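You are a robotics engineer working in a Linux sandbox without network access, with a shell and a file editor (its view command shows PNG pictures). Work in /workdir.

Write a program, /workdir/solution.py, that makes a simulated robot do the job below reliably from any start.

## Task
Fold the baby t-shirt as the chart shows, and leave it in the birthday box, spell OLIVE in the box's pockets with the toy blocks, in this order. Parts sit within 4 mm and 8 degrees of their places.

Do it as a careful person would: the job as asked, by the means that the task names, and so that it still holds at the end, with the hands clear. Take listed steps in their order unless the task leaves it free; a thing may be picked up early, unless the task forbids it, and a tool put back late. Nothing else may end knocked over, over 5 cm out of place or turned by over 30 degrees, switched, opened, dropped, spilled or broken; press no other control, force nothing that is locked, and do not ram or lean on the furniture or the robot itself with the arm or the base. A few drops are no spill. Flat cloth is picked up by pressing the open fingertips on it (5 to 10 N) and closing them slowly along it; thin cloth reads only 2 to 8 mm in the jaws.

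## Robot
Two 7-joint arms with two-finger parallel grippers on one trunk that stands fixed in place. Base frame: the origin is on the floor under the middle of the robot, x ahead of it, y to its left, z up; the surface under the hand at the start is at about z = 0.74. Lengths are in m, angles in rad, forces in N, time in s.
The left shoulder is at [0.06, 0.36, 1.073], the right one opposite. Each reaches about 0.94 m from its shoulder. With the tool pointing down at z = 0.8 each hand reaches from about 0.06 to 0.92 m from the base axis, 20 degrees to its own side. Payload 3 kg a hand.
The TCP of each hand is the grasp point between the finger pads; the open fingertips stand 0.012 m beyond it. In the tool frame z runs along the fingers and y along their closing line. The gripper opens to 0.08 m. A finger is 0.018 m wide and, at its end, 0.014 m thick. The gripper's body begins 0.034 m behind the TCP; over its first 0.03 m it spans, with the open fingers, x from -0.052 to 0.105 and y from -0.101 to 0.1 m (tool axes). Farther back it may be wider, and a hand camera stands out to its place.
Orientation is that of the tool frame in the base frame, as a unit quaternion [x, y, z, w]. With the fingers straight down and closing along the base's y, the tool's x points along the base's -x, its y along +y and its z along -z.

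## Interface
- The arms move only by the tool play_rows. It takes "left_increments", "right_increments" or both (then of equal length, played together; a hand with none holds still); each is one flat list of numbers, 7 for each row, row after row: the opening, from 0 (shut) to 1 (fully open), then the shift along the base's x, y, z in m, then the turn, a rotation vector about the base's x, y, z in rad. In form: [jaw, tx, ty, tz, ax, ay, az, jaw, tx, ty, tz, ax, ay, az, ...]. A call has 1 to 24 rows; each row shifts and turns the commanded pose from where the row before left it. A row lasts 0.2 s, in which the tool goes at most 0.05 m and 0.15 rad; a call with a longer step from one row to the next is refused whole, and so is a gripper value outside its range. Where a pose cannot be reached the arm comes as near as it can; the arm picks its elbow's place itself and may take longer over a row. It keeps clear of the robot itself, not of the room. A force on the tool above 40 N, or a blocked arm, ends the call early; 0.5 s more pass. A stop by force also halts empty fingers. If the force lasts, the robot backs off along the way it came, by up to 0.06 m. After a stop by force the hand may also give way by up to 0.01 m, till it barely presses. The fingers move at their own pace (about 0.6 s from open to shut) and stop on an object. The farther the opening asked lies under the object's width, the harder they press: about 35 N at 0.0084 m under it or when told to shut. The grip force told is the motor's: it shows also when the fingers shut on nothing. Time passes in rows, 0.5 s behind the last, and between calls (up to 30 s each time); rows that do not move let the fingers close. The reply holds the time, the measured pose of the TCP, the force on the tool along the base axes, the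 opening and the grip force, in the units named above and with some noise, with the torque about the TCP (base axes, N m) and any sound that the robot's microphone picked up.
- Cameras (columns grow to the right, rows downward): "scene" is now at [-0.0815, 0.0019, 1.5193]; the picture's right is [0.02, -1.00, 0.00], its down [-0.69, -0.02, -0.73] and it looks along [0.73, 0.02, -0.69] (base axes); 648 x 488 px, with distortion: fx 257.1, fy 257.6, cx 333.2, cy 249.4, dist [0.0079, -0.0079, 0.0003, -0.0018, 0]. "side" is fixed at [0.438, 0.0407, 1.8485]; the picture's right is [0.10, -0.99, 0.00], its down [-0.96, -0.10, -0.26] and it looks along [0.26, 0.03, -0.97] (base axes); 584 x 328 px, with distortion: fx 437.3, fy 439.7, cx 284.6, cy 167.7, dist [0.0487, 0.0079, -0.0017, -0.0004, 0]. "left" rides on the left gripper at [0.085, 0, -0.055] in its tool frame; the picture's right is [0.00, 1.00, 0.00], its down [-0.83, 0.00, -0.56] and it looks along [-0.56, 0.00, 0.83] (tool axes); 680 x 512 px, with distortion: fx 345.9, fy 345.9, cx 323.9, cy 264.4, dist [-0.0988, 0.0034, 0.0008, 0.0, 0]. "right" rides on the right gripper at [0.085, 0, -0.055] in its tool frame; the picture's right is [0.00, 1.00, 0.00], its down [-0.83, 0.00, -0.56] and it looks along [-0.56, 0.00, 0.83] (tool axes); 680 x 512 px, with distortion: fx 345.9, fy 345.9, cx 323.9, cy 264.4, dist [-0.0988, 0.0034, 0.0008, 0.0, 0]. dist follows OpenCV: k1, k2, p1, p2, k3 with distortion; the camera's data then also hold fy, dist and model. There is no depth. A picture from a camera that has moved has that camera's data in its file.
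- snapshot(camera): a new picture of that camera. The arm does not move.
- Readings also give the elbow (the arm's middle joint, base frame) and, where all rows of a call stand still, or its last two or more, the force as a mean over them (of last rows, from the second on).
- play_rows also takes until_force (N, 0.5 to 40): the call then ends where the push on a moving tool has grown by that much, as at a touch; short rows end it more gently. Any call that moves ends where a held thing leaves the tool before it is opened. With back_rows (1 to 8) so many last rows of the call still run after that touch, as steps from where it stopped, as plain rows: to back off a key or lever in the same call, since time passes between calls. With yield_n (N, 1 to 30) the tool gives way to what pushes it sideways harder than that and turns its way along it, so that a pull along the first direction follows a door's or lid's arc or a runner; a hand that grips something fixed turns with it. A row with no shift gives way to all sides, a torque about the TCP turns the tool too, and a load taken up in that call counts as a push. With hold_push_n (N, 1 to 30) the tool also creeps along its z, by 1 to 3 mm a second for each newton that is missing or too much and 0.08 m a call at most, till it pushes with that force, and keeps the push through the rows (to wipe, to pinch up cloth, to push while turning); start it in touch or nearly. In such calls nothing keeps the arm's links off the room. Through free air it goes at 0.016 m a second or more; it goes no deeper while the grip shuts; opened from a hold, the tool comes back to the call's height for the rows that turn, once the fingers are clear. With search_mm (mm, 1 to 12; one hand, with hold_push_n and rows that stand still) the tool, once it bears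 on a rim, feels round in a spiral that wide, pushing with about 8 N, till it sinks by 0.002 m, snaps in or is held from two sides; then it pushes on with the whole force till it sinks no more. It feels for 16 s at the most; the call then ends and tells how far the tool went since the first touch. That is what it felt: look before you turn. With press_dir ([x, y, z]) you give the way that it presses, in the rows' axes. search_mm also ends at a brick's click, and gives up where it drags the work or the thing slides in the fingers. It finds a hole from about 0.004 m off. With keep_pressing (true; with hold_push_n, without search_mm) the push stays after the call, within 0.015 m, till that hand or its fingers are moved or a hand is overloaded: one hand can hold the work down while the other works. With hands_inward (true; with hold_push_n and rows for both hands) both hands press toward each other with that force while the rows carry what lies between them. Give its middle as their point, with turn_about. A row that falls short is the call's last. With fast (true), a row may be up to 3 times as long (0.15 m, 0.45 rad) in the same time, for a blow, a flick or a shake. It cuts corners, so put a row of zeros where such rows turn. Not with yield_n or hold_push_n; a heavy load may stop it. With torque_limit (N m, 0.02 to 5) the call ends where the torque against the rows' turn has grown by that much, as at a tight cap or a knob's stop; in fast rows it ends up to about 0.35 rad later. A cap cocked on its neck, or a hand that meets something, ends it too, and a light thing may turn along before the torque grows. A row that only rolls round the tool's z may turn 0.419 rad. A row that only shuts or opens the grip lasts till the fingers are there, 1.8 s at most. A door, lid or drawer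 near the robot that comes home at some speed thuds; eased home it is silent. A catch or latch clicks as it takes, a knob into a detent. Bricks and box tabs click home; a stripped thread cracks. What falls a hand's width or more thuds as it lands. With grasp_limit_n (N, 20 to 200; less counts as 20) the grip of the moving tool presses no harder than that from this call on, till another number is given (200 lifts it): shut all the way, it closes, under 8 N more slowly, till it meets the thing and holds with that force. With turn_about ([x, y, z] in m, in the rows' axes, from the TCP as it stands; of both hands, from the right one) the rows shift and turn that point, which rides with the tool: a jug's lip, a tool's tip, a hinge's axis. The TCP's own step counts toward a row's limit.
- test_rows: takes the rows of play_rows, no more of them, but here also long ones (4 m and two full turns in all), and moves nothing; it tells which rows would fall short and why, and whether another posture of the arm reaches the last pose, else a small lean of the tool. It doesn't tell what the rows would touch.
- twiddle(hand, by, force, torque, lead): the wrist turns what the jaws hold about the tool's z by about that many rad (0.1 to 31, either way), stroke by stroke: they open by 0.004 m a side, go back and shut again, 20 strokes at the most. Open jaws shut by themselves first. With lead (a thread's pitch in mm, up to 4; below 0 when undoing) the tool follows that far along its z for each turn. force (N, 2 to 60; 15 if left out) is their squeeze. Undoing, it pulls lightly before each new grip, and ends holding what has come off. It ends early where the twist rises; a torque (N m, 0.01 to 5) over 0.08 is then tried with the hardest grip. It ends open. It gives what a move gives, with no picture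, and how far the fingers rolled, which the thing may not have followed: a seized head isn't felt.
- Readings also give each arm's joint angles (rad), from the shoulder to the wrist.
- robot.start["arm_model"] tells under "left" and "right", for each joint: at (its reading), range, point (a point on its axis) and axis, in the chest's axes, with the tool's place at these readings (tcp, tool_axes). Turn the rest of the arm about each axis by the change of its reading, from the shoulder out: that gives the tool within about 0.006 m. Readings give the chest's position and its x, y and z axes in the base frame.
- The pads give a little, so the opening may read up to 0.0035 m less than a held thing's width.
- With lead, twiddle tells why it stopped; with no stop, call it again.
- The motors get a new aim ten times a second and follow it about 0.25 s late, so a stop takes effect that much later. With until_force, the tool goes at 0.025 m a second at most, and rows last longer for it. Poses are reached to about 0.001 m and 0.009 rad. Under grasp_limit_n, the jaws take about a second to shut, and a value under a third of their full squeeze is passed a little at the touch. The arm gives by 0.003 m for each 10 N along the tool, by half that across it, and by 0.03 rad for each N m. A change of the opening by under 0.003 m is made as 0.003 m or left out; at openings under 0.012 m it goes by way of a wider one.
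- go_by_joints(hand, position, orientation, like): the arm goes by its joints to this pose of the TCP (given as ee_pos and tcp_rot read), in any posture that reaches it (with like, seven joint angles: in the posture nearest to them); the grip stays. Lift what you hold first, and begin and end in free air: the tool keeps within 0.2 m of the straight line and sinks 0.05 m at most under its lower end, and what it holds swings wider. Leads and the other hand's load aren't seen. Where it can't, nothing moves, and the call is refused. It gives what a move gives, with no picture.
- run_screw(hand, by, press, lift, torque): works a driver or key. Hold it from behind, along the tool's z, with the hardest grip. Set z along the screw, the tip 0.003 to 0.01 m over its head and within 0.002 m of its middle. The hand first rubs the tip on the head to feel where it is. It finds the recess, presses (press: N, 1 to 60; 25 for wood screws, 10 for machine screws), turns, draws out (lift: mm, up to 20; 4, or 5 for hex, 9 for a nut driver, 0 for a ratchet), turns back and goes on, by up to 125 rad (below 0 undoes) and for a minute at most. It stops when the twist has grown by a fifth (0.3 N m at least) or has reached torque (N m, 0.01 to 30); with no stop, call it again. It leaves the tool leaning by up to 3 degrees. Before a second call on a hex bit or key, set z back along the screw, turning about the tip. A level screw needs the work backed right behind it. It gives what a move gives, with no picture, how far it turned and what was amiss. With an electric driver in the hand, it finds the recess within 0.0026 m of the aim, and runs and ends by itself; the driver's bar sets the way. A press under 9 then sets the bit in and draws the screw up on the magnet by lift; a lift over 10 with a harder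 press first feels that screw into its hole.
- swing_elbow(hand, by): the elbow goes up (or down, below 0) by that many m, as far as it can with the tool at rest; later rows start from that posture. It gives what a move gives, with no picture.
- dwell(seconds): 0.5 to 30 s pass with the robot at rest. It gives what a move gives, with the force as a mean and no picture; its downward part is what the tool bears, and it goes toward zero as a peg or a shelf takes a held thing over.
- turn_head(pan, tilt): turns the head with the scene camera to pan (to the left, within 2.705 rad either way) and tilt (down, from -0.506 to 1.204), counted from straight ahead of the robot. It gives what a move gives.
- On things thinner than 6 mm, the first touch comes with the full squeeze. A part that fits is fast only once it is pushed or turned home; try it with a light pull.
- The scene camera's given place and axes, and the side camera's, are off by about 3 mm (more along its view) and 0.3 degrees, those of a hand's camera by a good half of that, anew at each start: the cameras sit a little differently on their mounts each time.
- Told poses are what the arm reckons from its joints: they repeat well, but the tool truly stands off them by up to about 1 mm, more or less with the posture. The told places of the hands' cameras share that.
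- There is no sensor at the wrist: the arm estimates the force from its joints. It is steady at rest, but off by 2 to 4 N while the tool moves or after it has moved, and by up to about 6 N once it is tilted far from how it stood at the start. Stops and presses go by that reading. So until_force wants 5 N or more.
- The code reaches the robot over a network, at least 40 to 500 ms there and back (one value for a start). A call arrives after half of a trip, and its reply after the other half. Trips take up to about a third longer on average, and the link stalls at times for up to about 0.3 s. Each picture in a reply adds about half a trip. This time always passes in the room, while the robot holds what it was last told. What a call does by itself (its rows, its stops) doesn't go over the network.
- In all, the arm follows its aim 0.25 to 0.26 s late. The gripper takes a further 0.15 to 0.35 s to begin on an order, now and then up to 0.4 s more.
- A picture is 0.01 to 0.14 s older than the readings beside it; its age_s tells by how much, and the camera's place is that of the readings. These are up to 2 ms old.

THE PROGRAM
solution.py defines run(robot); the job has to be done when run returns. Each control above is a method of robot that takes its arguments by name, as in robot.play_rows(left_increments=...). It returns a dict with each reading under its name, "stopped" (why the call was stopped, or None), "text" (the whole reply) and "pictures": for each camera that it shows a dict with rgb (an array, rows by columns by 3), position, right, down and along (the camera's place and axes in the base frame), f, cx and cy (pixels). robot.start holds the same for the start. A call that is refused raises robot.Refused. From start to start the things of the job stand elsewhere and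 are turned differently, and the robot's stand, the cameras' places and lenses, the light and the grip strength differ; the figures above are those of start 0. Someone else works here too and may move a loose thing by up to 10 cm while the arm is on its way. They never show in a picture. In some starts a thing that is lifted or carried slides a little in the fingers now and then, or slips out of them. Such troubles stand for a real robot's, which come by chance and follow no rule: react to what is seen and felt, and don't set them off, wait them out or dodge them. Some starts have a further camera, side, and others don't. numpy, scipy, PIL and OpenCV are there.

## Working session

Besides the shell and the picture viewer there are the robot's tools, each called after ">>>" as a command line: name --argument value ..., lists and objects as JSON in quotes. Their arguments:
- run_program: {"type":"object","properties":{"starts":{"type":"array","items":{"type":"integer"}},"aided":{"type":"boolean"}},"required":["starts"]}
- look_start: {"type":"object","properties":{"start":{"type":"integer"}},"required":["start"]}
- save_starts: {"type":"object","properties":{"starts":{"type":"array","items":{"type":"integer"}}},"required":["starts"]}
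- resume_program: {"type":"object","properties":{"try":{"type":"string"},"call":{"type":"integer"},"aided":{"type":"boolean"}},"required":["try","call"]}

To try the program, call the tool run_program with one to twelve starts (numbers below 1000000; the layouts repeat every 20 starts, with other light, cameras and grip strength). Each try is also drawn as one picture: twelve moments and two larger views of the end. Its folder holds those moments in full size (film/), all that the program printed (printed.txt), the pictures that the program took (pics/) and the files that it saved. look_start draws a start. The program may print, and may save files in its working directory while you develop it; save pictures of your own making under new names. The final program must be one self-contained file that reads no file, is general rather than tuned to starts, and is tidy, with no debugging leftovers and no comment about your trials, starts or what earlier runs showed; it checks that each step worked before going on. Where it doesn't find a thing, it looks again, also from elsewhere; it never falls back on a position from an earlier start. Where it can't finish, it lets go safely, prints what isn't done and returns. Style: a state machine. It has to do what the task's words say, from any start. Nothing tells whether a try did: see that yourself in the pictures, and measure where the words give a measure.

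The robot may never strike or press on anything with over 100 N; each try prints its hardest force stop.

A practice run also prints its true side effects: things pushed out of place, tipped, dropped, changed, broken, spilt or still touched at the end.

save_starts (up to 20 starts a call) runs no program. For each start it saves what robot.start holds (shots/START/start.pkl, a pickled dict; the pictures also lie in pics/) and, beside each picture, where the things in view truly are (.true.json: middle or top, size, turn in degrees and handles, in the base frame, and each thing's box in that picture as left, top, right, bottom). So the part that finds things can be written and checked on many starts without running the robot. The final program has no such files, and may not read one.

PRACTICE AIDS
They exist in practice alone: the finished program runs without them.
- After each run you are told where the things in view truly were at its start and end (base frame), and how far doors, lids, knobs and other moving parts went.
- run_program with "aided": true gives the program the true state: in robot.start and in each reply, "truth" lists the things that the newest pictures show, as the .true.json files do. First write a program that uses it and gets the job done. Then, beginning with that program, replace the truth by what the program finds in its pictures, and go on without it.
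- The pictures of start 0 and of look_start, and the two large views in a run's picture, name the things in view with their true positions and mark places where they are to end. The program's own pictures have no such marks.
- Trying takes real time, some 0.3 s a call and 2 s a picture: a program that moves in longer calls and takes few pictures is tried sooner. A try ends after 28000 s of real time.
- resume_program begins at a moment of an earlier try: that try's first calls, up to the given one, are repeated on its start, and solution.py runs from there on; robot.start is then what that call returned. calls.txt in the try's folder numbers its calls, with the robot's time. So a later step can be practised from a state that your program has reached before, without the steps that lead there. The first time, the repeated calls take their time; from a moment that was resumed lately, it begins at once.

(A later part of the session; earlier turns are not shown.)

```bash
cd /workdir && sed -n 1,420p src/e_shirt.py
```

```text
# ---------------------------------------------------------------- folding the shirt

WIDTH, LENGTH, TOLERANCE = 0.15, 0.18, 0.01
EDGE_BLUR = 0.0015
ON_CLOTH = 0.7565
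FAR, NEAR = -1, 1
SLEEVE_U, HEM_U = -0.1, -0.322
HALF_GRIP = 0.052
BED = -0.149
FIRM_BITE, THIN_BITE = 0.00175, 0.0015


def side_by_side(frame, points, z, splay=0.0):
    """Poses at two points of a frame, for the left and the right hand, with the cameras outward."""
    places = dict(zip(HANDS, frame.world(points)))
    along = angle_of(places["left"] - places["right"])
    axis = wrapped(wrapped(frame.angle, along, 90), 90)
    return {h: pose(places[h], z, axis - 90 - 90 * SIDE[h], SIDE[h] * splay * heading(axis)) for h in HANDS}


def levelled(hand, p, most_roll=4.5):
    """The pose within reach, turned as far as is needed for both fingertips to meet the cloth together."""
    p = in_reach(hand, p)
    free = np.degrees(np.arcsin(most_roll / max(np.linalg.norm(p[4:]), most_roll)))
    across = wrapped(p[3] - angle_of(p[4:]), 0, 180)
    return p + [0, 0, 0, np.clip(across, -free, free) - across, 0, 0]


def path_through(stages):
    """Each hand's list of poses, from a list of both hands' poses."""
    return {h: [poses[h] for poses in stages] for h in stages[0]}


class FoldShirt(Machine):
    """Spreads the shirt face down, folds in its sides and its hem, and turns it over into the box."""

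    MOST_STEPS, MOST_TROUBLES = 120, 12
    FAR_LINES, SLEEVE_SHIFT = (0.08, 0.07), 0.016
    STRIP, NEAR_EXTRA = (0.153, 0.137), (0.011, 0.008)
    HEM_GAP, TUCK = 0.024, 0.08
    REDO_ALL = 0  # dbg
    FOLD_INSET, FOLD_OPENING, END_LEAN, ARC = 0.01, 0.43, 10, 0.06

    def __init__(self, arms, room):
        super().__init__(arms, room)
        self.middle, self.axis = room.heap, 96.0
        self.lane = room.heap[1] - (0.05 if room.heap[1] > 0 else 0.03)
        self.havens, self.setbacks = {}, Counter()
        self.misses = self.layouts = self.refolds = self.tucks = self.redos = 0
        self.faults = []

    def rest(self, hand):
        return pose((0.53, self.lane + 0.34 * SIDE[hand]), 0.95, -90 * SIDE[hand])

    def workplace(self, ahead, aside, angle):
        """A frame near the lane, moved toward the middle of the robot so that both hands reach it."""
        return Frame((self.room.edge + ahead, self.lane + aside + np.clip(0.03 - self.lane, 0, 0.07)), angle)

    def on_table(self, place):
        return np.array([max(place[0], self.room.edge + 0.008), place[1]])

    # -- looking

    def look(self, z):
        """The shirt's outline, seen from above by the camera of the nearer hand."""
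        hand, other = HANDS if self.middle[1] > -0.04 else HANDS[::-1]
        yaw = -90 * SIDE[hand] if abs(self.axis - 90) < 45 else 0
        self.arms.rise(HANDS, 0.82)
        self.arms.move({hand: [camera_pose(self.middle - 0.09 * heading(yaw), 1.18, yaw, 12)],
                        other: [self.rest(other)]}, jaw={hand: 1.0})
        self.picture = self.arms.picture(hand)
        outline = shirt_outline(self.picture, self.middle, z)
        if outline is None:
            self.room.look_round(0.0)
            self.middle = self.room.heap
            raise Trouble("the shirt was not in view")
        return outline

    def look_flat(self, template=SHIRT_EDGE):
        """The spread shirt's frame, its outline in that frame, and the share of its edge that lies as it should."""
        outline = self.look(0.744)
        frame, share = fit_shirt(outline, self.room.edge, template, (self.axis - 6, self.axis + 6))
        if share < 0.55:
            other = fit_shirt(outline, self.room.edge, template, self.axis + np.arange(45, 360, 45))
            frame, share = other if other[1] > share + 0.15 else (frame, share)
        self.axis = frame.angle
        print("    flat", frame.origin, frame.angle, share, "far",
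              np.array([-frame.local(outline)[np.abs(frame.local(outline)[:, 0] - u) < 0.004, 1].min(initial=0) for u in (-0.05, -0.1, -0.15, -0.2, -0.26, -0.32)]))
        return frame, frame.local(outline), share

    def look_band(self, z, trim):
        """The folded shirt's frame, with u toward the collar, and its outline in that frame."""
        outline = self.look(z)
        frame = fit_band(outline, self.axis, trim)
        self.axis, self.middle = frame.angle, frame.origin
        points = frame.local(outline)
        print("    band", frame.origin, frame.angle, "length", np.ptp(points[:, 0]), "widths", widths_of(points))
        return frame, points

    # -- handling cloth

    def come_down(self, poses, opening):
        above = {h: at_height(p, 0.85) for h, p in poses.items()}
        if len(poses) == 2:
            between = poses["left"][:2] - poses["right"][:2]
            for h in HANDS:
                above[h][:2] += SIDE[h] * max(0.0, 0.2 - np.linalg.norm(between)) / 2 * unit(between)
        paths = {h: [above[h]] + [raised(poses[h], z) for z in (0.045, 0.03, 0.015, 0)] if h in poses else [self.rest(h)] * 5
                 for h in HANDS}
        self.arms.move(paths, jaw={h: opening for h in poses}, exact=False)
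        if any(np.linalg.norm(self.arms.pose(h)[:3] - poses[h][:3]) > 0.02 for h in poses):
            self.arms.move({h: paths[h][1:] for h in poses}, exact=False)

    def close_on_cloth(self, hands, opening, force=4):
        self.arms.set_jaws(hands, opening, 0.0, hold_push_n=force)
        weak = [h for h in hands if self.arms.grip(h) < 12]
        if weak:
            self.arms.play({h: [[0, 0, 0, 0.003, 0, 0, 0], [self.arms.width(h) / FULL_OPENING + 0.08] + [0] * 6, [0] * 7]
                            for h in weak})
        print("    pinch", {h: (self.arms.pose(h), self.arms.width(h), self.arms.grip(h)) for h in hands})

    def holds_cloth(self, hand):
        return self.arms.width(hand) > 0.0008

    def pinch(self, poses, inward, bite=THIN_BITE, opening=0.3, force=4):
        """Presses the open fingertips on the cloth and shuts them; too thin a bite is taken again, farther inward."""
        poses = {h: levelled(h, p) for h, p in poses.items()}
        opening += 0.07 * (self.misses % 3)
        self.havens = {}
        self.come_down(poses, opening)
        self.close_on_cloth(poses, opening, force)
        for again in (1, 2):
            thin = [h for h in poses if self.arms.width(h) < bite]
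            if thin:
                self.arms.set_jaws(thin, opening)
                inside = {h: poses[h] + [*(again * 0.004 * unit(inward[h])), 0, 0, 0, 0] for h in thin}
                self.arms.move({h: [raised(poses[h], 0.02), raised(inside[h], 0.02), inside[h]] for h in thin}, exact=False)
                self.close_on_cloth(thin, opening, force)
        self.misses = 0 if all(map(self.holds_cloth, poses)) else self.misses + 1
        if self.misses:
            raise Trouble("a pinch missed the cloth")
        if max(map(self.arms.width, poses)) > 0.022:
            raise Trouble("there is something hard in the jaws")
        self.havens = {h: raised(p, 0.008) for h, p in poses.items()}

    def release(self, hands, wipe=(0, 0), opening=0.25):
        """Opens, brushes the cloth flat in the way of wipe, and rises."""
        self.arms.play({h: [[opening] + [0] * 6] + [[opening, *np.divide(wipe, 2), 0.002, 0, 0, 0]] * 2
                        + [[opening, 0, 0, dz, 0, 0, 0] for dz in (0.01, 0.03, 0.04)] for h in hands})
        self.havens = {}

    def turn_over(self, goals, steps=8):
        """Carries the pinched edge through an arc to its goals, as one turns a page."""
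        paths = {h: [] for h in goals}
        for h, goal in goals.items():
            start = self.arms.pose(h)
            radius = np.linalg.norm(goal[:2] - start[:2]) / 2
            for part in np.arange(1, steps + 1) / steps:
                slack = 1 - 0.2 * np.sin(np.pi * part)
                p = start + part * (goal - start)
                p[:2] = (start[:2] + goal[:2] + (start[:2] - goal[:2]) * slack * np.cos(np.pi * part)) / 2
                paths[h].append(raised(p, radius * slack * np.sin(np.pi * part)))
        self.arms.move(paths, step=0.035, exact=False)

    def slide(self, stages, opening, force):
        """Presses on the cloth at the first poses and slides it through the others."""
        self.come_down(stages[0], opening)
        self.arms.set_jaws(stages[0], opening, opening, hold_push_n=force)
        self.arms.move({h: [at_height(p, self.arms.pose(h)[2]) for p in path[1:]] for h, path in path_through(stages).items()},
                       step=0.025, hold_push_n=force)
        self.arms.rise(stages[0], 0.83)

    def lay_out(self, grips, apart, slant=0.055):
        """Takes the shirt by two corners, lets it hang, and draws it over the table's edge."""
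        self.pinch(grips, {h: self.middle - grips[h][:2] for h in HANDS}, FIRM_BITE)
        edge, (shoulder_x, shoulder_y, _) = self.room.edge, SHOULDER["left"]
        short = max(0.0, edge + 0.31 - shoulder_x - np.sqrt(0.81 ** 2 - (shoulder_y - self.lane - apart / 2) ** 2))
        ends = {"left": 0.31 - short, "right": 0.31 - slant - 0.4 * short}
        ways = {"left": [(0.04, 1.13), (-0.07, 1.1), (-0.07, 0.87), (0.02, 0.785)],
                "right": [(0.04, 1.06), (-0.07, 1.03), (-0.07, 0.8), (-0.05, 0.785)]}
        yaws = {h: grips[h][3] for h in HANDS}
        paths = {h: [pose((edge + x, self.lane + apart / 2 * SIDE[h]), z, yaws[h])
                     for x, z in ways[h] + [(ends[h] - 0.025, 0.775), (ends[h], 0.762)]] for h in HANDS}
        left, right = grips["left"], grips["right"]
        x, y = min(edge + 0.14, right[0] + 0.02), max(left[1] + 0.013 * (left[1] - right[1] < 0.22), self.lane + 0.03)
        lifted = {"left": pose((x, y), 0.9 + 0.04 * (right[0] > left[0] + 0.06), yaws["left"]),
                  "right": pose((x, min(max(right[1], y - apart), y - 0.22)), 0.9, yaws["right"])}
        self.havens = {h: pose((edge + 0.28, self.lane + 0.11 * SIDE[h]), 0.768, yaws[h]) for h in HANDS}
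        self.middle, self.axis = np.array([edge + 0.15, self.lane]), 96.0
        self.arms.move({h: [lifted[h]] + paths[h][:2] for h in HANDS})
        self.arms.move({h: paths[h][2:] for h in HANDS}, exact=False)
        self.release(HANDS)
        self.layouts += 1

    def lay_lengthwise(self, hand, toward):
        """Lets the shirt hang from one hand and lays it down, with the held corner toward the left or the right."""
        ends = [np.array([self.room.edge + x, self.lane + y * SIDE[hand]]) for x, y in ((0.07, -0.14), (0.27, 0.17))]
        tail, head = ends if toward == hand else ends[::-1]
        way = [(-0.03, 1.22), (0.0, 1.15), (0.25, 1.11), (0.95, 0.8), (1.0, 0.768)]
        poses = [pose(tail + part * (head - tail), z, -90 * SIDE[hand]) for part, z in way]
        self.middle, self.axis, self.layouts = (tail + head) / 2, 96.0, 0
        other, now = HANDS[hand == "left"], self.arms.pose(hand)
        self.havens = {hand: poses[-1]}
        self.arms.move({hand: [pose(now, 1.22, now[3])], other: [self.rest(other)]}, jaw={other: 0.5}, exact=False)
        self.arms.go(hand, *poses, step=0.035, exact=False)
        self.release([hand])

    def inside(self, corner, by):
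        """A place on the table, a little inward from a corner of the shirt."""
        return self.on_table(corner + by * unit(self.middle - corner))

    def free_corner(self, outline, direction):
        """The outline's farthest point in a direction that lies on the table, clear of the box's walls."""
        near_box = 0.03 - cKDTree(self.room.box.world(BOX_EDGE)).query(outline)[0]
        hindrance = np.maximum(near_box, self.room.edge + 0.02 - outline[:, 0]).clip(0)
        return outline[np.argmax(outline @ direction - 10 * hindrance)]

    def near_sleeve_hangs(self, frame):
        return frame.world([SLEEVE_U, NEAR * 0.195])[0] < self.room.edge

    def pull_onto_table(self, frame, spots, z):
        """Presses on two spots of the spread shirt and slides it until its near sleeve lies on the table."""
        goal = Frame((self.room.edge + 0.218, frame.origin[1]), 92)
        self.slide([side_by_side(frame.toward(goal, part), spots, z) for part in (0, 0.5, 1)], 0.1, 6)
        self.middle, self.axis = goal.world([-0.17, 0.03]), goal.angle

    def fold_side(self, frame, points, side, lines):
        """Folds one side in, along a line that lies so far from the middle at the sleeve and at the hem."""
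        stations, lines = np.array([SLEEVE_U, HEM_U]), np.array(lines)
        reaches = np.array([reach_at(points, u, side) for u in stations]) - 0.008
        while frame.world([SLEEVE_U, side * reaches[0]])[0] < self.room.edge + 0.008:
            reaches[0] -= 0.002
        print("    side", reaches, lines)
        if (reaches < lines + 0.012).any():
            print("    This side is not spread out.")
            return False
        grips = side_by_side(frame, np.stack([stations, side * reaches], -1), ON_CLOTH)
        self.pinch(grips, dict.fromkeys(HANDS, -side * frame.v))
        reaches = np.array([side * frame.local(self.arms.pose(h)[:2])[1] for h in HANDS])
        goals = side_by_side(frame, np.stack([stations - (self.SLEEVE_SHIFT, 0), side * (2 * lines - reaches)], -1), 0.766)
        self.turn_over(goals)
        self.release(HANDS, -side * 0.01 * frame.v)
        return True

    def recover(self, state):
        """Lays cloth that is still held down where it is safe, and lets go of it."""
        havens, self.havens = self.havens, {}
        holding = list(filter(self.holds_cloth, havens))
        lifting = state in (self.open_heap, self.turn_shirt, self.untangle, self.open_wide)
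        if lifting and len(holding) == 1 and len(havens) == 2:
            self.lay_lengthwise(holding[0], holding[0])
            return self.open_wide
        if holding:
            self.arms.move({h: [at_height(self.arms.pose(h), max(self.arms.pose(h)[2], 0.79)), raised(p, 0.02), p]
                            for h, p in havens.items()}, exact=False)
        self.arms.let_go()
        self.setbacks[state] += 1
        if not havens:
            return self.untangle if self.setbacks[state] % 3 == 0 and state not in (self.smooth, self.check) else state
        return self.spread if lifting else {self.turn_strip: self.check_strip, self.turn_packet: self.check}.get(state, state)

    # -- states: spreading

    def open_heap(self):
        """Pulls the heap open by the two corners that point toward the robot."""
        outline = self.look(0.748)
        self.room.edge = table_edge(self.picture, self.middle[1]) or self.room.edge
        left, right = extreme(outline, (-1, 1)) + (0.003, -0.011), extreme(outline, (0.3, -1)) + (0.006, 0.017)
        if left[1] - right[1] < 0.12 or outline[:, 0].min() < self.room.edge + 0.01:
            return self.untangle
        self.lay_out({"left": pose(left, ON_CLOTH, -90, (0, 10)), "right": pose(right, ON_CLOTH, 90, (0, -10))}, 0.28)
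        return self.spread

    def untangle(self):
        """Lays the shirt out by a sleeve and the hem's corner below it; if these are not at hand, hangs it by one corner."""
        outline = self.look(0.746)
        self.middle = middle_of(outline)
        sides = [(self.inside(tip, 0.014), self.inside(hem, 0.014)) for fit, tip, hem in find_sides(outline)
                 if fit > 0.75 and not over_box(self.room.box, hem) and self.setbacks[self.untangle] % 3 < 2]
        print("    sides", sides[:2])  # dbg
        for tip, hem in sides:
            if 50 < angle_of(tip - hem) < 172 and max(distance_from("left", tip), distance_from("right", hem)) < 0.84:
                self.lay_out({"left": pose(tip, ON_CLOTH, -90, (0, 12)), "right": pose(hem, ON_CLOTH, 90)},
                             min(np.linalg.norm(tip - hem), 0.27))
                return self.spread
        in_box = over_box(self.room.box, self.middle)
        corner = sides[0][1] if sides else self.inside(self.free_corner(outline, (-0.3, 1) if in_box else (-1, 0.6)), 0.014)
        hand = "right" if distance_from("right", corner) < 0.8 else "left"
        self.pinch({hand: pose(corner, ON_CLOTH + 0.005 * in_box, -90 * SIDE[hand])}, {hand: self.middle - corner}, FIRM_BITE)
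        self.lay_lengthwise(hand, "left" if in_box else "right")
        return self.open_wide

    def open_wide(self):
        """Lays the shirt out by the corner that it hung from and by the corner that hung lowest."""
        outline = self.look(0.746)
        self.middle = middle_of(outline)
        along = max((heading(a) for a in range(40, 141, 5)), key=lambda d: np.ptp(outline @ d))
        ends = {h: self.inside(extreme(outline, SIDE[h] * along), 0.016) for h in HANDS}
        apart = np.linalg.norm(ends["left"] - ends["right"])
        print("    ends", ends, apart)  # dbg
        if apart > 0.27 and not over_box(self.room.box, ends["right"], 0.015):
            self.lay_out({h: pose(ends[h], ON_CLOTH, -90 * SIDE[h]) for h in HANDS}, min(apart, 0.39), slant=0.035)
        return self.untangle

    def tangled(self, frame, share):
        return share < 0.2 or abs(frame.angle - 95) > 28 or (self.layouts > 4 and share < 0.6)

    def spread(self):
        """Folds in the far side if the shirt lies flat and face down; else has it laid out anew."""
        frame, points, share = self.look_flat()
        if self.tangled(frame, share):
            return self.untangle
        hem = np.linalg.norm(extreme(points, (-1, FAR)) - extreme(points, (-1, NEAR)))
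        face_up = print_middle(self.picture, frame.world(points), 0.746) is not None
        late = np.clip(self.layouts - 3, 0, 6)
        print("    hem", hem, share, face_up)  # dbg
        if not face_up and share > 0.95 - 0.012 * late and hem > 0.232 - 0.002 * late:
            if self.fold_side(frame, points, FAR, self.FAR_LINES):
                return self.draw_in
        if self.near_sleeve_hangs(frame):
            self.pull_onto_table(frame, [[-0.08, -0.085 + 0.05 * (self.lane < -0.05)], [-0.27, -0.075]], 0.76)
        return self.turn_shirt

    def turn_shirt(self):
        """Lays the shirt out from its near side, which turns it over and lets the far side hang out smooth."""
        frame, points, share = self.look_flat()
        if self.tangled(frame, share):
            return self.untangle
        if self.near_sleeve_hangs(frame):
            self.pull_onto_table(frame, [[-0.08, -0.035], [-0.27, -0.055]], 0.76)
            return self.turn_shirt
        upright = Frame(frame.origin, np.clip(frame.angle, 84, 110))
        points = upright.local(frame.world(points))
        sleeve, hem = upright.world([extreme(points, (0.5, NEAR)) + (-0.012, -0.008),
                                     extreme(points, (-1, 0.7 * NEAR)) + (0.009, -0.006)])
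        if sleeve[1] - hem[1] < 0.15:
            return self.untangle
        self.lay_out({"left": pose(self.on_table(sleeve), ON_CLOTH, -90), "right": pose(self.on_table(hem), ON_CLOTH, 90)}, 0.27)
        return self.spread

    # -- states: folding

    def draw_in(self):
        """Slides the shirt onto the table until its near sleeve can be taken, and then folds in its near side."""
        frame, points, share = self.look_flat(SHIRT_EDGE[SHIRT_EDGE[:, 1] > -0.055])
        if share < 0.5:
            return self.refold("the shirt is rumpled")
        folds = np.array([reach_at(points, u, FAR) for u in (SLEEVE_U, HEM_U)])
        if self.near_sleeve_hangs(frame):
            self.pull_onto_table(frame, [[u, FAR * (min(reach_at(points, u, FAR), 0.1) - 0.018)] for u in (-0.08, -0.27)], 0.763)
            return self.draw_in
        halves = np.divide(self.STRIP, 2)
        if (np.abs(folds - halves) > np.array([0.012, 0.016]) + 0.003 * self.refolds).any() or share < 0.8:
            return self.refold("the far side is not folded along its line")
        if not self.fold_side(frame, points, NEAR, halves + np.clip(halves - folds, -0.007, 0.008) + self.NEAR_EXTRA):
            return self.refold("the near side is not spread out")
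        self.middle, self.axis = frame.world([-0.17, 0]), frame.angle
        return self.check_strip

    def refold(self, why):
        print(f"    Folding anew: {why}.")
        self.refolds, self.layouts = self.refolds + 1, 0
        return self.turn_shirt

    def check_strip(self):
        """Has the shirt folded anew unless the strip is as wide as it should be, with the collar in its middle."""
        frame, points = self.look_band(0.748, (0.02, 0.04))
        widths, slack = widths_of(points), 0.002 * self.refolds
        print("    neck", neck_of(points))
        if abs(widths[:4].max() - 0.152) > 0.0065 + slack or abs(widths[-1] - 0.138) > 0.011 + slack:
            return self.refold("the strip is not as wide as it should be")
        if np.ptp(points[:, 0]) < SHIRT_LENGTH - 0.008 - slack:
            return self.refold("the strip is rumpled")
        if abs(neck_of(points)[1]) > 0.01 + slack:
            return self.refold("the collar is not in the middle")
        return self.turn_strip

    def turn_strip(self):
        """Turns the strip until the two hands can take its hem side by side, and then folds the hem up."""
        frame, points = self.look_band(0.748, (0.02, 0.04))
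        goal = self.workplace(0.2, -0.027, 24 + 30 * self.lane)
        collar, across = points[:, 0].max(), HALF_GRIP * np.array([1, -1])
        grips = np.array([[end_at(points, v, -1) + 0.009, v] for v in across])
        if abs(frame.angle - goal.angle) > 10 or frame.world(grips)[:, 0].min() < self.room.edge + 0.02:
            spots = [[0.09, 0.012], [-0.125, -0.012]]
            self.slide([side_by_side(frame.toward(goal, part), spots, 0.764) for part in np.linspace(0, 1, 7)], 0.75, 5)
            self.middle, self.axis = goal.origin, goal.angle
            return self.turn_strip
        self.pinch(side_by_side(frame, grips, 0.758, 11), dict.fromkeys(HANDS, frame.u))
        held = np.mean([self.arms.pose(h)[:2] for h in HANDS], axis=0)
        grips[:, 0] = [frame.local(self.arms.pose(h)[:2])[0] for h in HANDS]
        self.arms.move(path_through([side_by_side(frame, grips - (0.09, 0), 0.768, 14)]), step=0.025, exact=False)
        frame = Frame(frame.origin + np.mean([self.arms.pose(h)[:2] for h in HANDS], axis=0) - held, frame.angle)
        self.turn_over(side_by_side(frame, [[collar - self.HEM_GAP, v] for v in across], 0.772, 11), steps=10)
        self.release(HANDS, 0.012 * frame.u)
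        self.middle = frame.world([collar - LENGTH / 2, 0])
        return self.turn_packet

    def turn_packet(self):
        """Slides the packet until it lies beside the box with its collar toward it, and then turns it over into the box."""
        frame, points = self.look_band(0.755, (0.02, 0.05))
        if np.ptp(points[:, 0]) > 0.9 * SHIRT_LENGTH:
            return self.turn_strip
        self.room.look_at_box()
        box = self.room.box
        goal = Frame(box.world([BED, BOX_SIDE + 0.034 + LENGTH / 2]), box.angle - 90)
        turn = wrapped(goal.angle - frame.angle)
        if abs(turn) > 12 or np.linalg.norm(goal.origin - frame.origin) > 0.025:
            yaw = wrapped(frame.angle + turn / 2, easy_yaw("right", goal.origin), 180) - turn / 2
            self.slide([{"right": pose(frame.toward(goal, part).origin, 0.772, yaw + part * turn)}
                        for part in np.linspace(0, 1, 9)], 0.95, 6)
            self.middle, self.axis = goal.origin, goal.angle
            return self.turn_packet
        self.roll_into_box(frame, points)
        return self.smooth

    def roll_into_box(self, frame, points):
        """Draws the packet's fold low over its collar and the rim. It must not hang, or its sides come undone."""
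        box = self.room.box
        fold = end_at(points, 0, -1) + self.FOLD_INSET
```

```bash
cd /workdir && sed -n 420,510p src/e_shirt.py; cat src/b_shirt_vision.py src/d_room.py src/c_box_vision.py
```

```text
        fold = end_at(points, 0, -1) + self.FOLD_INSET
        start = Frame(frame.world([fold, 0]), frame.angle)
        end = Frame(box.world([BED, 0.012 - LENGTH / 2]), box.angle - 90)
        way = np.linalg.norm(end.origin - start.origin)

        def at(gone, z):
            place = start.toward(end, gone / way)
            return pose(place.origin, z, wrapped(place.angle + 90), self.END_LEAN * min(1, gone / 0.2) * place.u)

        self.pinch({"right": at(0, 0.766)}, {"right": frame.u}, 0.003, self.FOLD_OPENING, force=8)
        self.havens, self.middle, self.axis = {"right": at(way, 0.768)}, box.world([BED, 0]), box.angle + 90
        arc = [at(gone, 0.76 + part * self.ARC) for gone, part in ((0.01, 0.4), (0.045, 0.8), (0.11, 1), (0.22, 1), (way - 0.1, 0.7))]
        self.arms.go("right", *arc, at(way - 0.04, 0.776), at(way, 0.768), step=0.03, exact=False)
        self.release(["right"], 0.006 * end.u, 0.28)

    def look_in_box(self):
        """The shirt's frame and its outline in that frame; None, None if it does not lie in the box."""
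        self.arms.rise(HANDS, 0.84)
        self.arms.go("left", self.rest("left"))
        self.picture = self.room.look_at_box()
        outline = shirt_outline(self.picture, self.middle, 0.756)
        if outline is None:
            return None, None
        self.middle = middle_of(outline)
        if np.abs(self.room.box.local(outline) - (BED, 0)).max() > BOX_SIDE:
            return None, None
        frame = fit_band(outline, self.axis, (0.02, 0.04))
        points = frame.local(outline)
        print("    final", frame.origin, frame.angle, "length", np.ptp(points[:, 0]), "widths", widths_of(points), np.ptp(points[:, 1]))  # dbg
        return frame, points

    def smooth(self):
        """Pats the packet's fold flat."""
        frame, points = self.look_in_box()
        for opening in (1.0, 0.3) if frame else ():
            spot = pose(frame.world([points[:, 0].min() + 0.018, 0]), 0.772, wrapped(frame.angle, 70, 180))
            self.arms.go("right", raised(spot, 0.04), spot, jaw=opening)
            self.arms.set_jaws(["right"], opening, opening, opening, hold_push_n=8)
            self.arms.rise(["right"], 0.81)
        self.tucks = 0
        return self.check

    def tuck_in(self, frame, points, side):
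        """Pushes what sticks out on one side back, with the fingertips close above the box's floor."""
        reach = (side * points[:, 1]).max()
        out = points[side * points[:, 1] > max(reach - 0.006, WIDTH / 2), 0]
        box, u = self.room.box, np.clip(np.median(out), points[:, 0].min() + 0.03, points[:, 0].max() - 0.05)
        opening = np.clip((np.ptp(out) - 0.03) / FULL_OPENING, 0.1, 0.6)
        start = box.local(frame.world([u, side * (reach + 0.016)]))
        start = box.world([np.clip(start[0], BED - 0.103, BED + 0.103), start[1]])
        start, end = (pose(place, BOX_FLOOR + 0.014, wrapped(frame.angle + 90, 0, 180)) for place in (start, frame.world([u, side * 0.079])))
        print("    tuck", side, reach, u, opening)
        self.arms.go("right", raised(start, 0.06), raised(start, 0.03), jaw=opening)
        self.arms.go("right", start, end, raised(start + 0.6 * (end - start), 0.01), raised(start, 0.06), step=0.008)

    def faults_of(self, band, points):
        """How the packet differs from the chart."""
        length, width = np.ptp(points[:, 0]), np.median(widths_of(points))
        print(f"    The packet is {width * 100:.1f} cm wide and {length * 100:.1f} cm long.")
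        tests = {"its length is off": abs(length - EDGE_BLUR - LENGTH) > TOLERANCE,
                 "it is too narrow": width - EDGE_BLUR < WIDTH - TOLERANCE,
                 "it is too wide": np.ptp(points[:, 1]) - EDGE_BLUR > WIDTH + TOLERANCE,
                 "its collar is not in the middle": abs(neck_of(points)[1]) > 0.015,
                 "its front does not show": print_middle(self.picture, band.world(points), 0.77) is None}
        return [fault for fault, found in tests.items() if found]

    def check(self):
        """Measures the shirt in the box, tucks in what sticks out, and has it folded anew if it is not right."""
        band, points = self.look_in_box()
        if band:
            neck, u = neck_of(points), points[:, 0].min() + 0.025
            foot = np.array([u, (reach_at(points, u, 1) - reach_at(points, u, -1)) / 2])
            print("    neck", neck)  # dbg
            frame = Frame(band.world(foot), band.angle + angle_of(neck - foot))
            square = frame.local(band.world(points))
            side = max((1, -1), key=lambda s: (s * square[:, 1]).max())
            if (side * square[:, 1]).max() > self.TUCK and self.tucks < 2:
                self.tucks += 1
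                self.tuck_in(frame, square, side)
                return self.check
        self.faults = self.faults_of(band, points) if band else ["it does not lie in the box"]
        if self.redos < self.REDO_ALL: self.faults = ["test"]  # dbg
        if self.faults and self.redos < 2:
            print(f"    Starting over: {', '.join(self.faults)}.")
            self.redos += 1
            return self.untangle
        return None
# ---------------------------------------------------------------- seeing the shirt

# The flat shirt's left half: u runs from the hem to the collar, whose tips lie at u = 0.
SHIRT_HALF = np.array([[-0.012, 0.0], [-0.008, 0.028], [0.0, 0.042], [-0.022, 0.075], [-0.073, 0.205],
                       [-0.146, 0.172], [-0.141, 0.131], [-0.340, 0.124], [-0.340, 0.0]])
SHIRT_LENGTH, HEM_HALF = 0.34, 0.124


def along_polygon(corners, spacing=0.005):
    return np.concatenate([np.linspace(a, b, int(np.linalg.norm(b - a) / spacing) + 1, endpoint=False)
                           for a, b in zip(corners, corners[1:])])


SHIRT_EDGE = np.concatenate([along_polygon(SHIRT_HALF), along_polygon(SHIRT_HALF * [1, -1])])


def teal(view):
    return opened((view.g - view.r > 0.07) & (np.abs(view.b - view.g) < 0.065), 3)


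def shirt_outline(picture, near, z, pixel=0.001, half=0.33):
    view = TopView(picture, z, near, half, pixel)
    outlines = view.outlines(teal(view), 0.008)
    return outlines[0] if outlines else None


def print_middle(picture, outline, z):
    """The middle of the print on the shirt's front, or None if it does not show."""
    view = TopView(picture, z, middle_of(outline), 0.25)
    cells = np.round((outline - view.corner) / view.pixel).astype(np.int32)[:, ::-1]
    inside = cv2.erode(cv2.fillPoly(np.zeros(view.seen.shape, np.uint8), [cells], 1), np.ones((13, 13))) > 0
    red = view.image[..., 0]
    marks = view.places[inside & ~teal(view) & (red > 1.7 * np.median(red[inside]))]
    return np.percentile(marks, (2, 98), axis=0).mean(0) if len(marks) > 400 else None


def table_edge(picture, y):
    """The x at which the wood begins, or None."""
    view = TopView(picture, TABLE, (0.55, y), (0.2, 0.25), 0.002)
    wood = (view.r - view.b > 0.035) & (view.r > view.g)
    floor = view.seen & (view.b > view.r - 0.01) & (view.g - view.r < 0.05)
    steps = np.array([(wood[k:k + 6].mean(0) * floor[k - 6:k].mean(0)).mean() for k in range(6, len(wood) - 6)])
    return view.places[6 + np.argmax(steps), 0, 0] if steps.max() > 0.15 else None


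def fit_shirt(outline, edge, template, angles):
    """Lays the flat shirt's edge on an outline; gives its frame and the share of the edge that fits."""
    tree = cKDTree(outline)

    def misses(x):
        points = Frame(x[:2], x[2]).world(template)
        return np.where(points[:, 0] > edge + 0.005, tree.query(points)[0], 0.004)

    def share(x):
        on_table = Frame(x[:2], x[2]).world(template)[:, 0] > edge + 0.005
        return (misses(x)[on_table] < 0.007).sum() / max(on_table.sum(), 0.7 * len(template))

    fits = []
    for x in [np.array([*(middle_of(outline) + turned([0.17, v], angle)), angle]) for angle in angles for v in (-0.03, 0, 0.03)]:
        for scale in (0.02, 0.003):
            x = least_squares(misses, x, loss="cauchy", f_scale=scale, x_scale=[0.01, 0.01, 3],
                              diff_step=1e-3, max_nfev=25).x
        fits.append(x)
    best = max(fits, key=share)
    return Frame(best[:2], wrapped(best[2], 90)), share(best)


def reach_at(points, u, side, band=0.004):
    """How far an outline (in a frame's axes) reaches to one side at a given u."""
    near = points[np.abs(points[:, 0] - u) < band]
    if not len(near):
        raise Trouble("the shirt is shorter than it should be")
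    return (side * near[:, 1]).max()


def end_at(points, v, side):
    """How far an outline (in a frame's axes) reaches ahead (side 1) or back (-1) at a given v."""
    return side * reach_at(points[:, ::-1], v, side)


def fit_band(outline, angle, trim=(0.02, 0.04)):
    """The frame of a band of cloth that runs about along angle, with its origin in the middle."""
    frame = Frame(middle_of(outline), angle)
    for _ in range(3):
        points = frame.local(outline)
        stations = np.linspace(points[:, 0].min() + trim[0], points[:, 0].max() - trim[1], 20)
        middles = [(reach_at(points, u, 1) - reach_at(points, u, -1)) / 2 for u in stations]
        slope, offset = np.polyfit(stations, middles, 1)
        frame = Frame(frame.world([0, offset]), frame.angle + np.degrees(np.arctan(slope)))
    return frame


def widths_of(points):
    """A band's widths from its shoulders to its other end."""
    stations = np.linspace(points[:, 0].max() - 0.04, points[:, 0].min() + 0.015, 7)
    return np.array([reach_at(points, u, 1) + reach_at(points, u, -1) for u in stations])


def neck_of(points):
    """The point between the collar's tips."""
    return np.mean([extreme(points, (1, side * 0.3)) for side in (1, -1)], axis=0)


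def find_sides(outline):
    """The pairs of a sleeve's tip and the hem's corner below it that an outline may show, each with its fit."""
    span = SHIRT_HALF[4] - SHIRT_HALF[7]
    along, inward = Frame(SHIRT_HALF[7], angle_of(span)).local(along_polygon(SHIRT_HALF[4:8])).T / np.linalg.norm(span)
    corners = cv2.approxPolyDP(cv2.convexHull(outline.astype(np.float32)), 0.004, True)[:, 0].astype(float)
    tree, found = cKDTree(outline), []
    for tip, hem in permutations(corners, 2):
        if abs(np.linalg.norm(tip - hem) - np.linalg.norm(span)) < 0.05:
            across = turned(tip - hem, 90)
            across *= np.sign(across @ (middle_of(outline) - hem))
            misses = tree.query(hem + np.outer(along, tip - hem) + np.outer(np.abs(inward), across))[0]
            found.append((np.exp(-(misses / 0.012) ** 2).mean(), tip, hem))
    return sorted(found, key=lambda pair: -pair[0])
# ---------------------------------------------------------------- where things are

class Room:
    """Keeps track of the table's edge, the heap and the box."""

    def __init__(self, arms):
        self.arms = arms
        self.heap = self.edge = self.box = None
        self.read_scene(arms.robot.start["pictures"].get("scene") or arms.picture("scene"))
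        for pan in (0.0, -0.4, 0.4):
            if self.heap is not None and self.edge and self.box:
                return
            self.look_round(pan)
        if self.heap is None or not self.edge or not self.box:
            raise Trouble("the shirt, the table or the box is not to be seen")

    def read_scene(self, picture):
        outline = shirt_outline(picture, (0.72, 0.0), 0.76, 0.003, (0.25, 0.7))
        if outline is not None:
            self.heap = middle_of(outline)
            self.edge = self.edge or table_edge(picture, self.heap[1])
        self.box = rough_box(picture) or self.box

    def look_round(self, pan):
        """Looks with the head's camera, with the hands out of its way."""
        self.arms.rise(HANDS, 0.9)
        self.arms.move({h: [pose((0.4, 0.55 * SIDE[h]), 1.0, 0)] for h in HANDS}, exact=False)
        self.arms.robot.turn_head(pan=pan, tilt=0.8)
        self.read_scene(self.arms.picture("scene"))

    def look_at_box(self, empty=range(5)):
        """Finds the box anew with the right hand's camera, and gives the picture."""
        for attempt, z in enumerate((1.08, 1.18, 1.1)):
            if attempt == 2:
                self.look_round(-0.3)
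            middle = self.box.world([BOX_MIDDLE, 0])
            self.arms.go("right", camera_pose(middle - (0.065, 0), z, 0, 16), jaw=1.0)
            picture = self.arms.picture("right")
            box = find_box(picture, middle, empty)
            print("    box", box and (box.origin, box.angle))
            if box:
                self.box = box
                return picture
        raise Trouble("the box is not to be seen")
# ---------------------------------------------------------------- seeing the box

# The box's frame has its origin in the middle pocket; u points from the box's front to its back.
BOX_MIDDLE, BOX_FRONT, BOX_BACK, BOX_SIDE = -0.116, -0.267, 0.035, 0.126
BOX_FLOOR, RIM, POCKET_FLOOR = 0.744, 0.772, 0.762
POCKETS = np.array([[0.0, 0.096 - 0.048 * k] for k in range(5)])
POCKET = 0.033


def square(side, count=8):
    """Points on a square's sides, clear of its corners."""
    line = np.stack([np.full(count, side / 2), np.linspace(-0.012, 0.012, count)], -1)
    return np.concatenate([turned(line, a) for a in (0, 90, 180, 270)])


def pink_places(picture, near, half, pixel):
    view = TopView(picture, RIM, near, half, pixel, blur=0.7)
    pink = (view.r - view.g > 0.035) & (view.r - view.g < 0.17) & (view.b - view.g > -0.012) & (view.r > view.b)
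    count, labels, stats, _ = cv2.connectedComponentsWithStats(closed(pink, 5).astype(np.uint8))
    long_ones = [k for k in range(1, count) if stats[k, 2:4].max() * pixel > 0.09]
    return view.places[np.isin(labels, long_ones) & pink]


def fit_pockets(picture, guess, which, shift, pixel):
    """The box's frame from the rims of some pockets, and how clearly they showed."""
    view = TopView(picture, RIM, guess.origin, 0.15, pixel)
    gap = 2 * pixel
    points = np.concatenate([POCKETS[k] + square(POCKET + side * gap) for side in (1, -1) for k in which])
    weights = np.repeat([2, -2], len(points) // 2) / len(points)
    green = np.where(view.seen, view.image[..., 1], np.median(view.image[..., 1]))
    return view.best_frame(np.log(green + 10), points, weights, guess, shift, 2.0)


def find_box(picture, near, empty=range(5)):
    """The box's frame, in a picture taken from above it; or None."""
    pink = pink_places(picture, near, 0.28, 0.001)
    if len(pink) < 500:
        return None
    angle = wrapped(cv2.minAreaRect(pink.astype(np.float32))[2], 0, 90)
    low, high = np.percentile(turned(pink, -angle), (0.5, 99.5), axis=0)
    if abs(high[1] - low[1] - 2 * BOX_SIDE - 0.008) > 0.015:
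        return None
    frame = Frame(turned([low[0] - BOX_FRONT + 0.004, (low[1] + high[1]) / 2], angle), angle)
    if not len(empty):
        return frame
    frame, clearness = fit_pockets(picture, frame, empty, 0.008, 0.001)
    return frame if clearness > 0.08 else None


def rough_box(picture):
    """The box's frame to within a few centimetres, from afar; or None."""
    pink = pink_places(picture, (0.73, -0.1), (0.22, 0.65), 0.003)
    if len(pink) < 30:
        return None
    pink = pink[np.abs(pink[:, 1] - np.median(pink[:, 1])) < 2.2 * BOX_SIDE]
    return Frame((pink[:, 0].min() - BOX_FRONT + 0.02, (pink[:, 1].min() + pink[:, 1].max()) / 2), 0)
```

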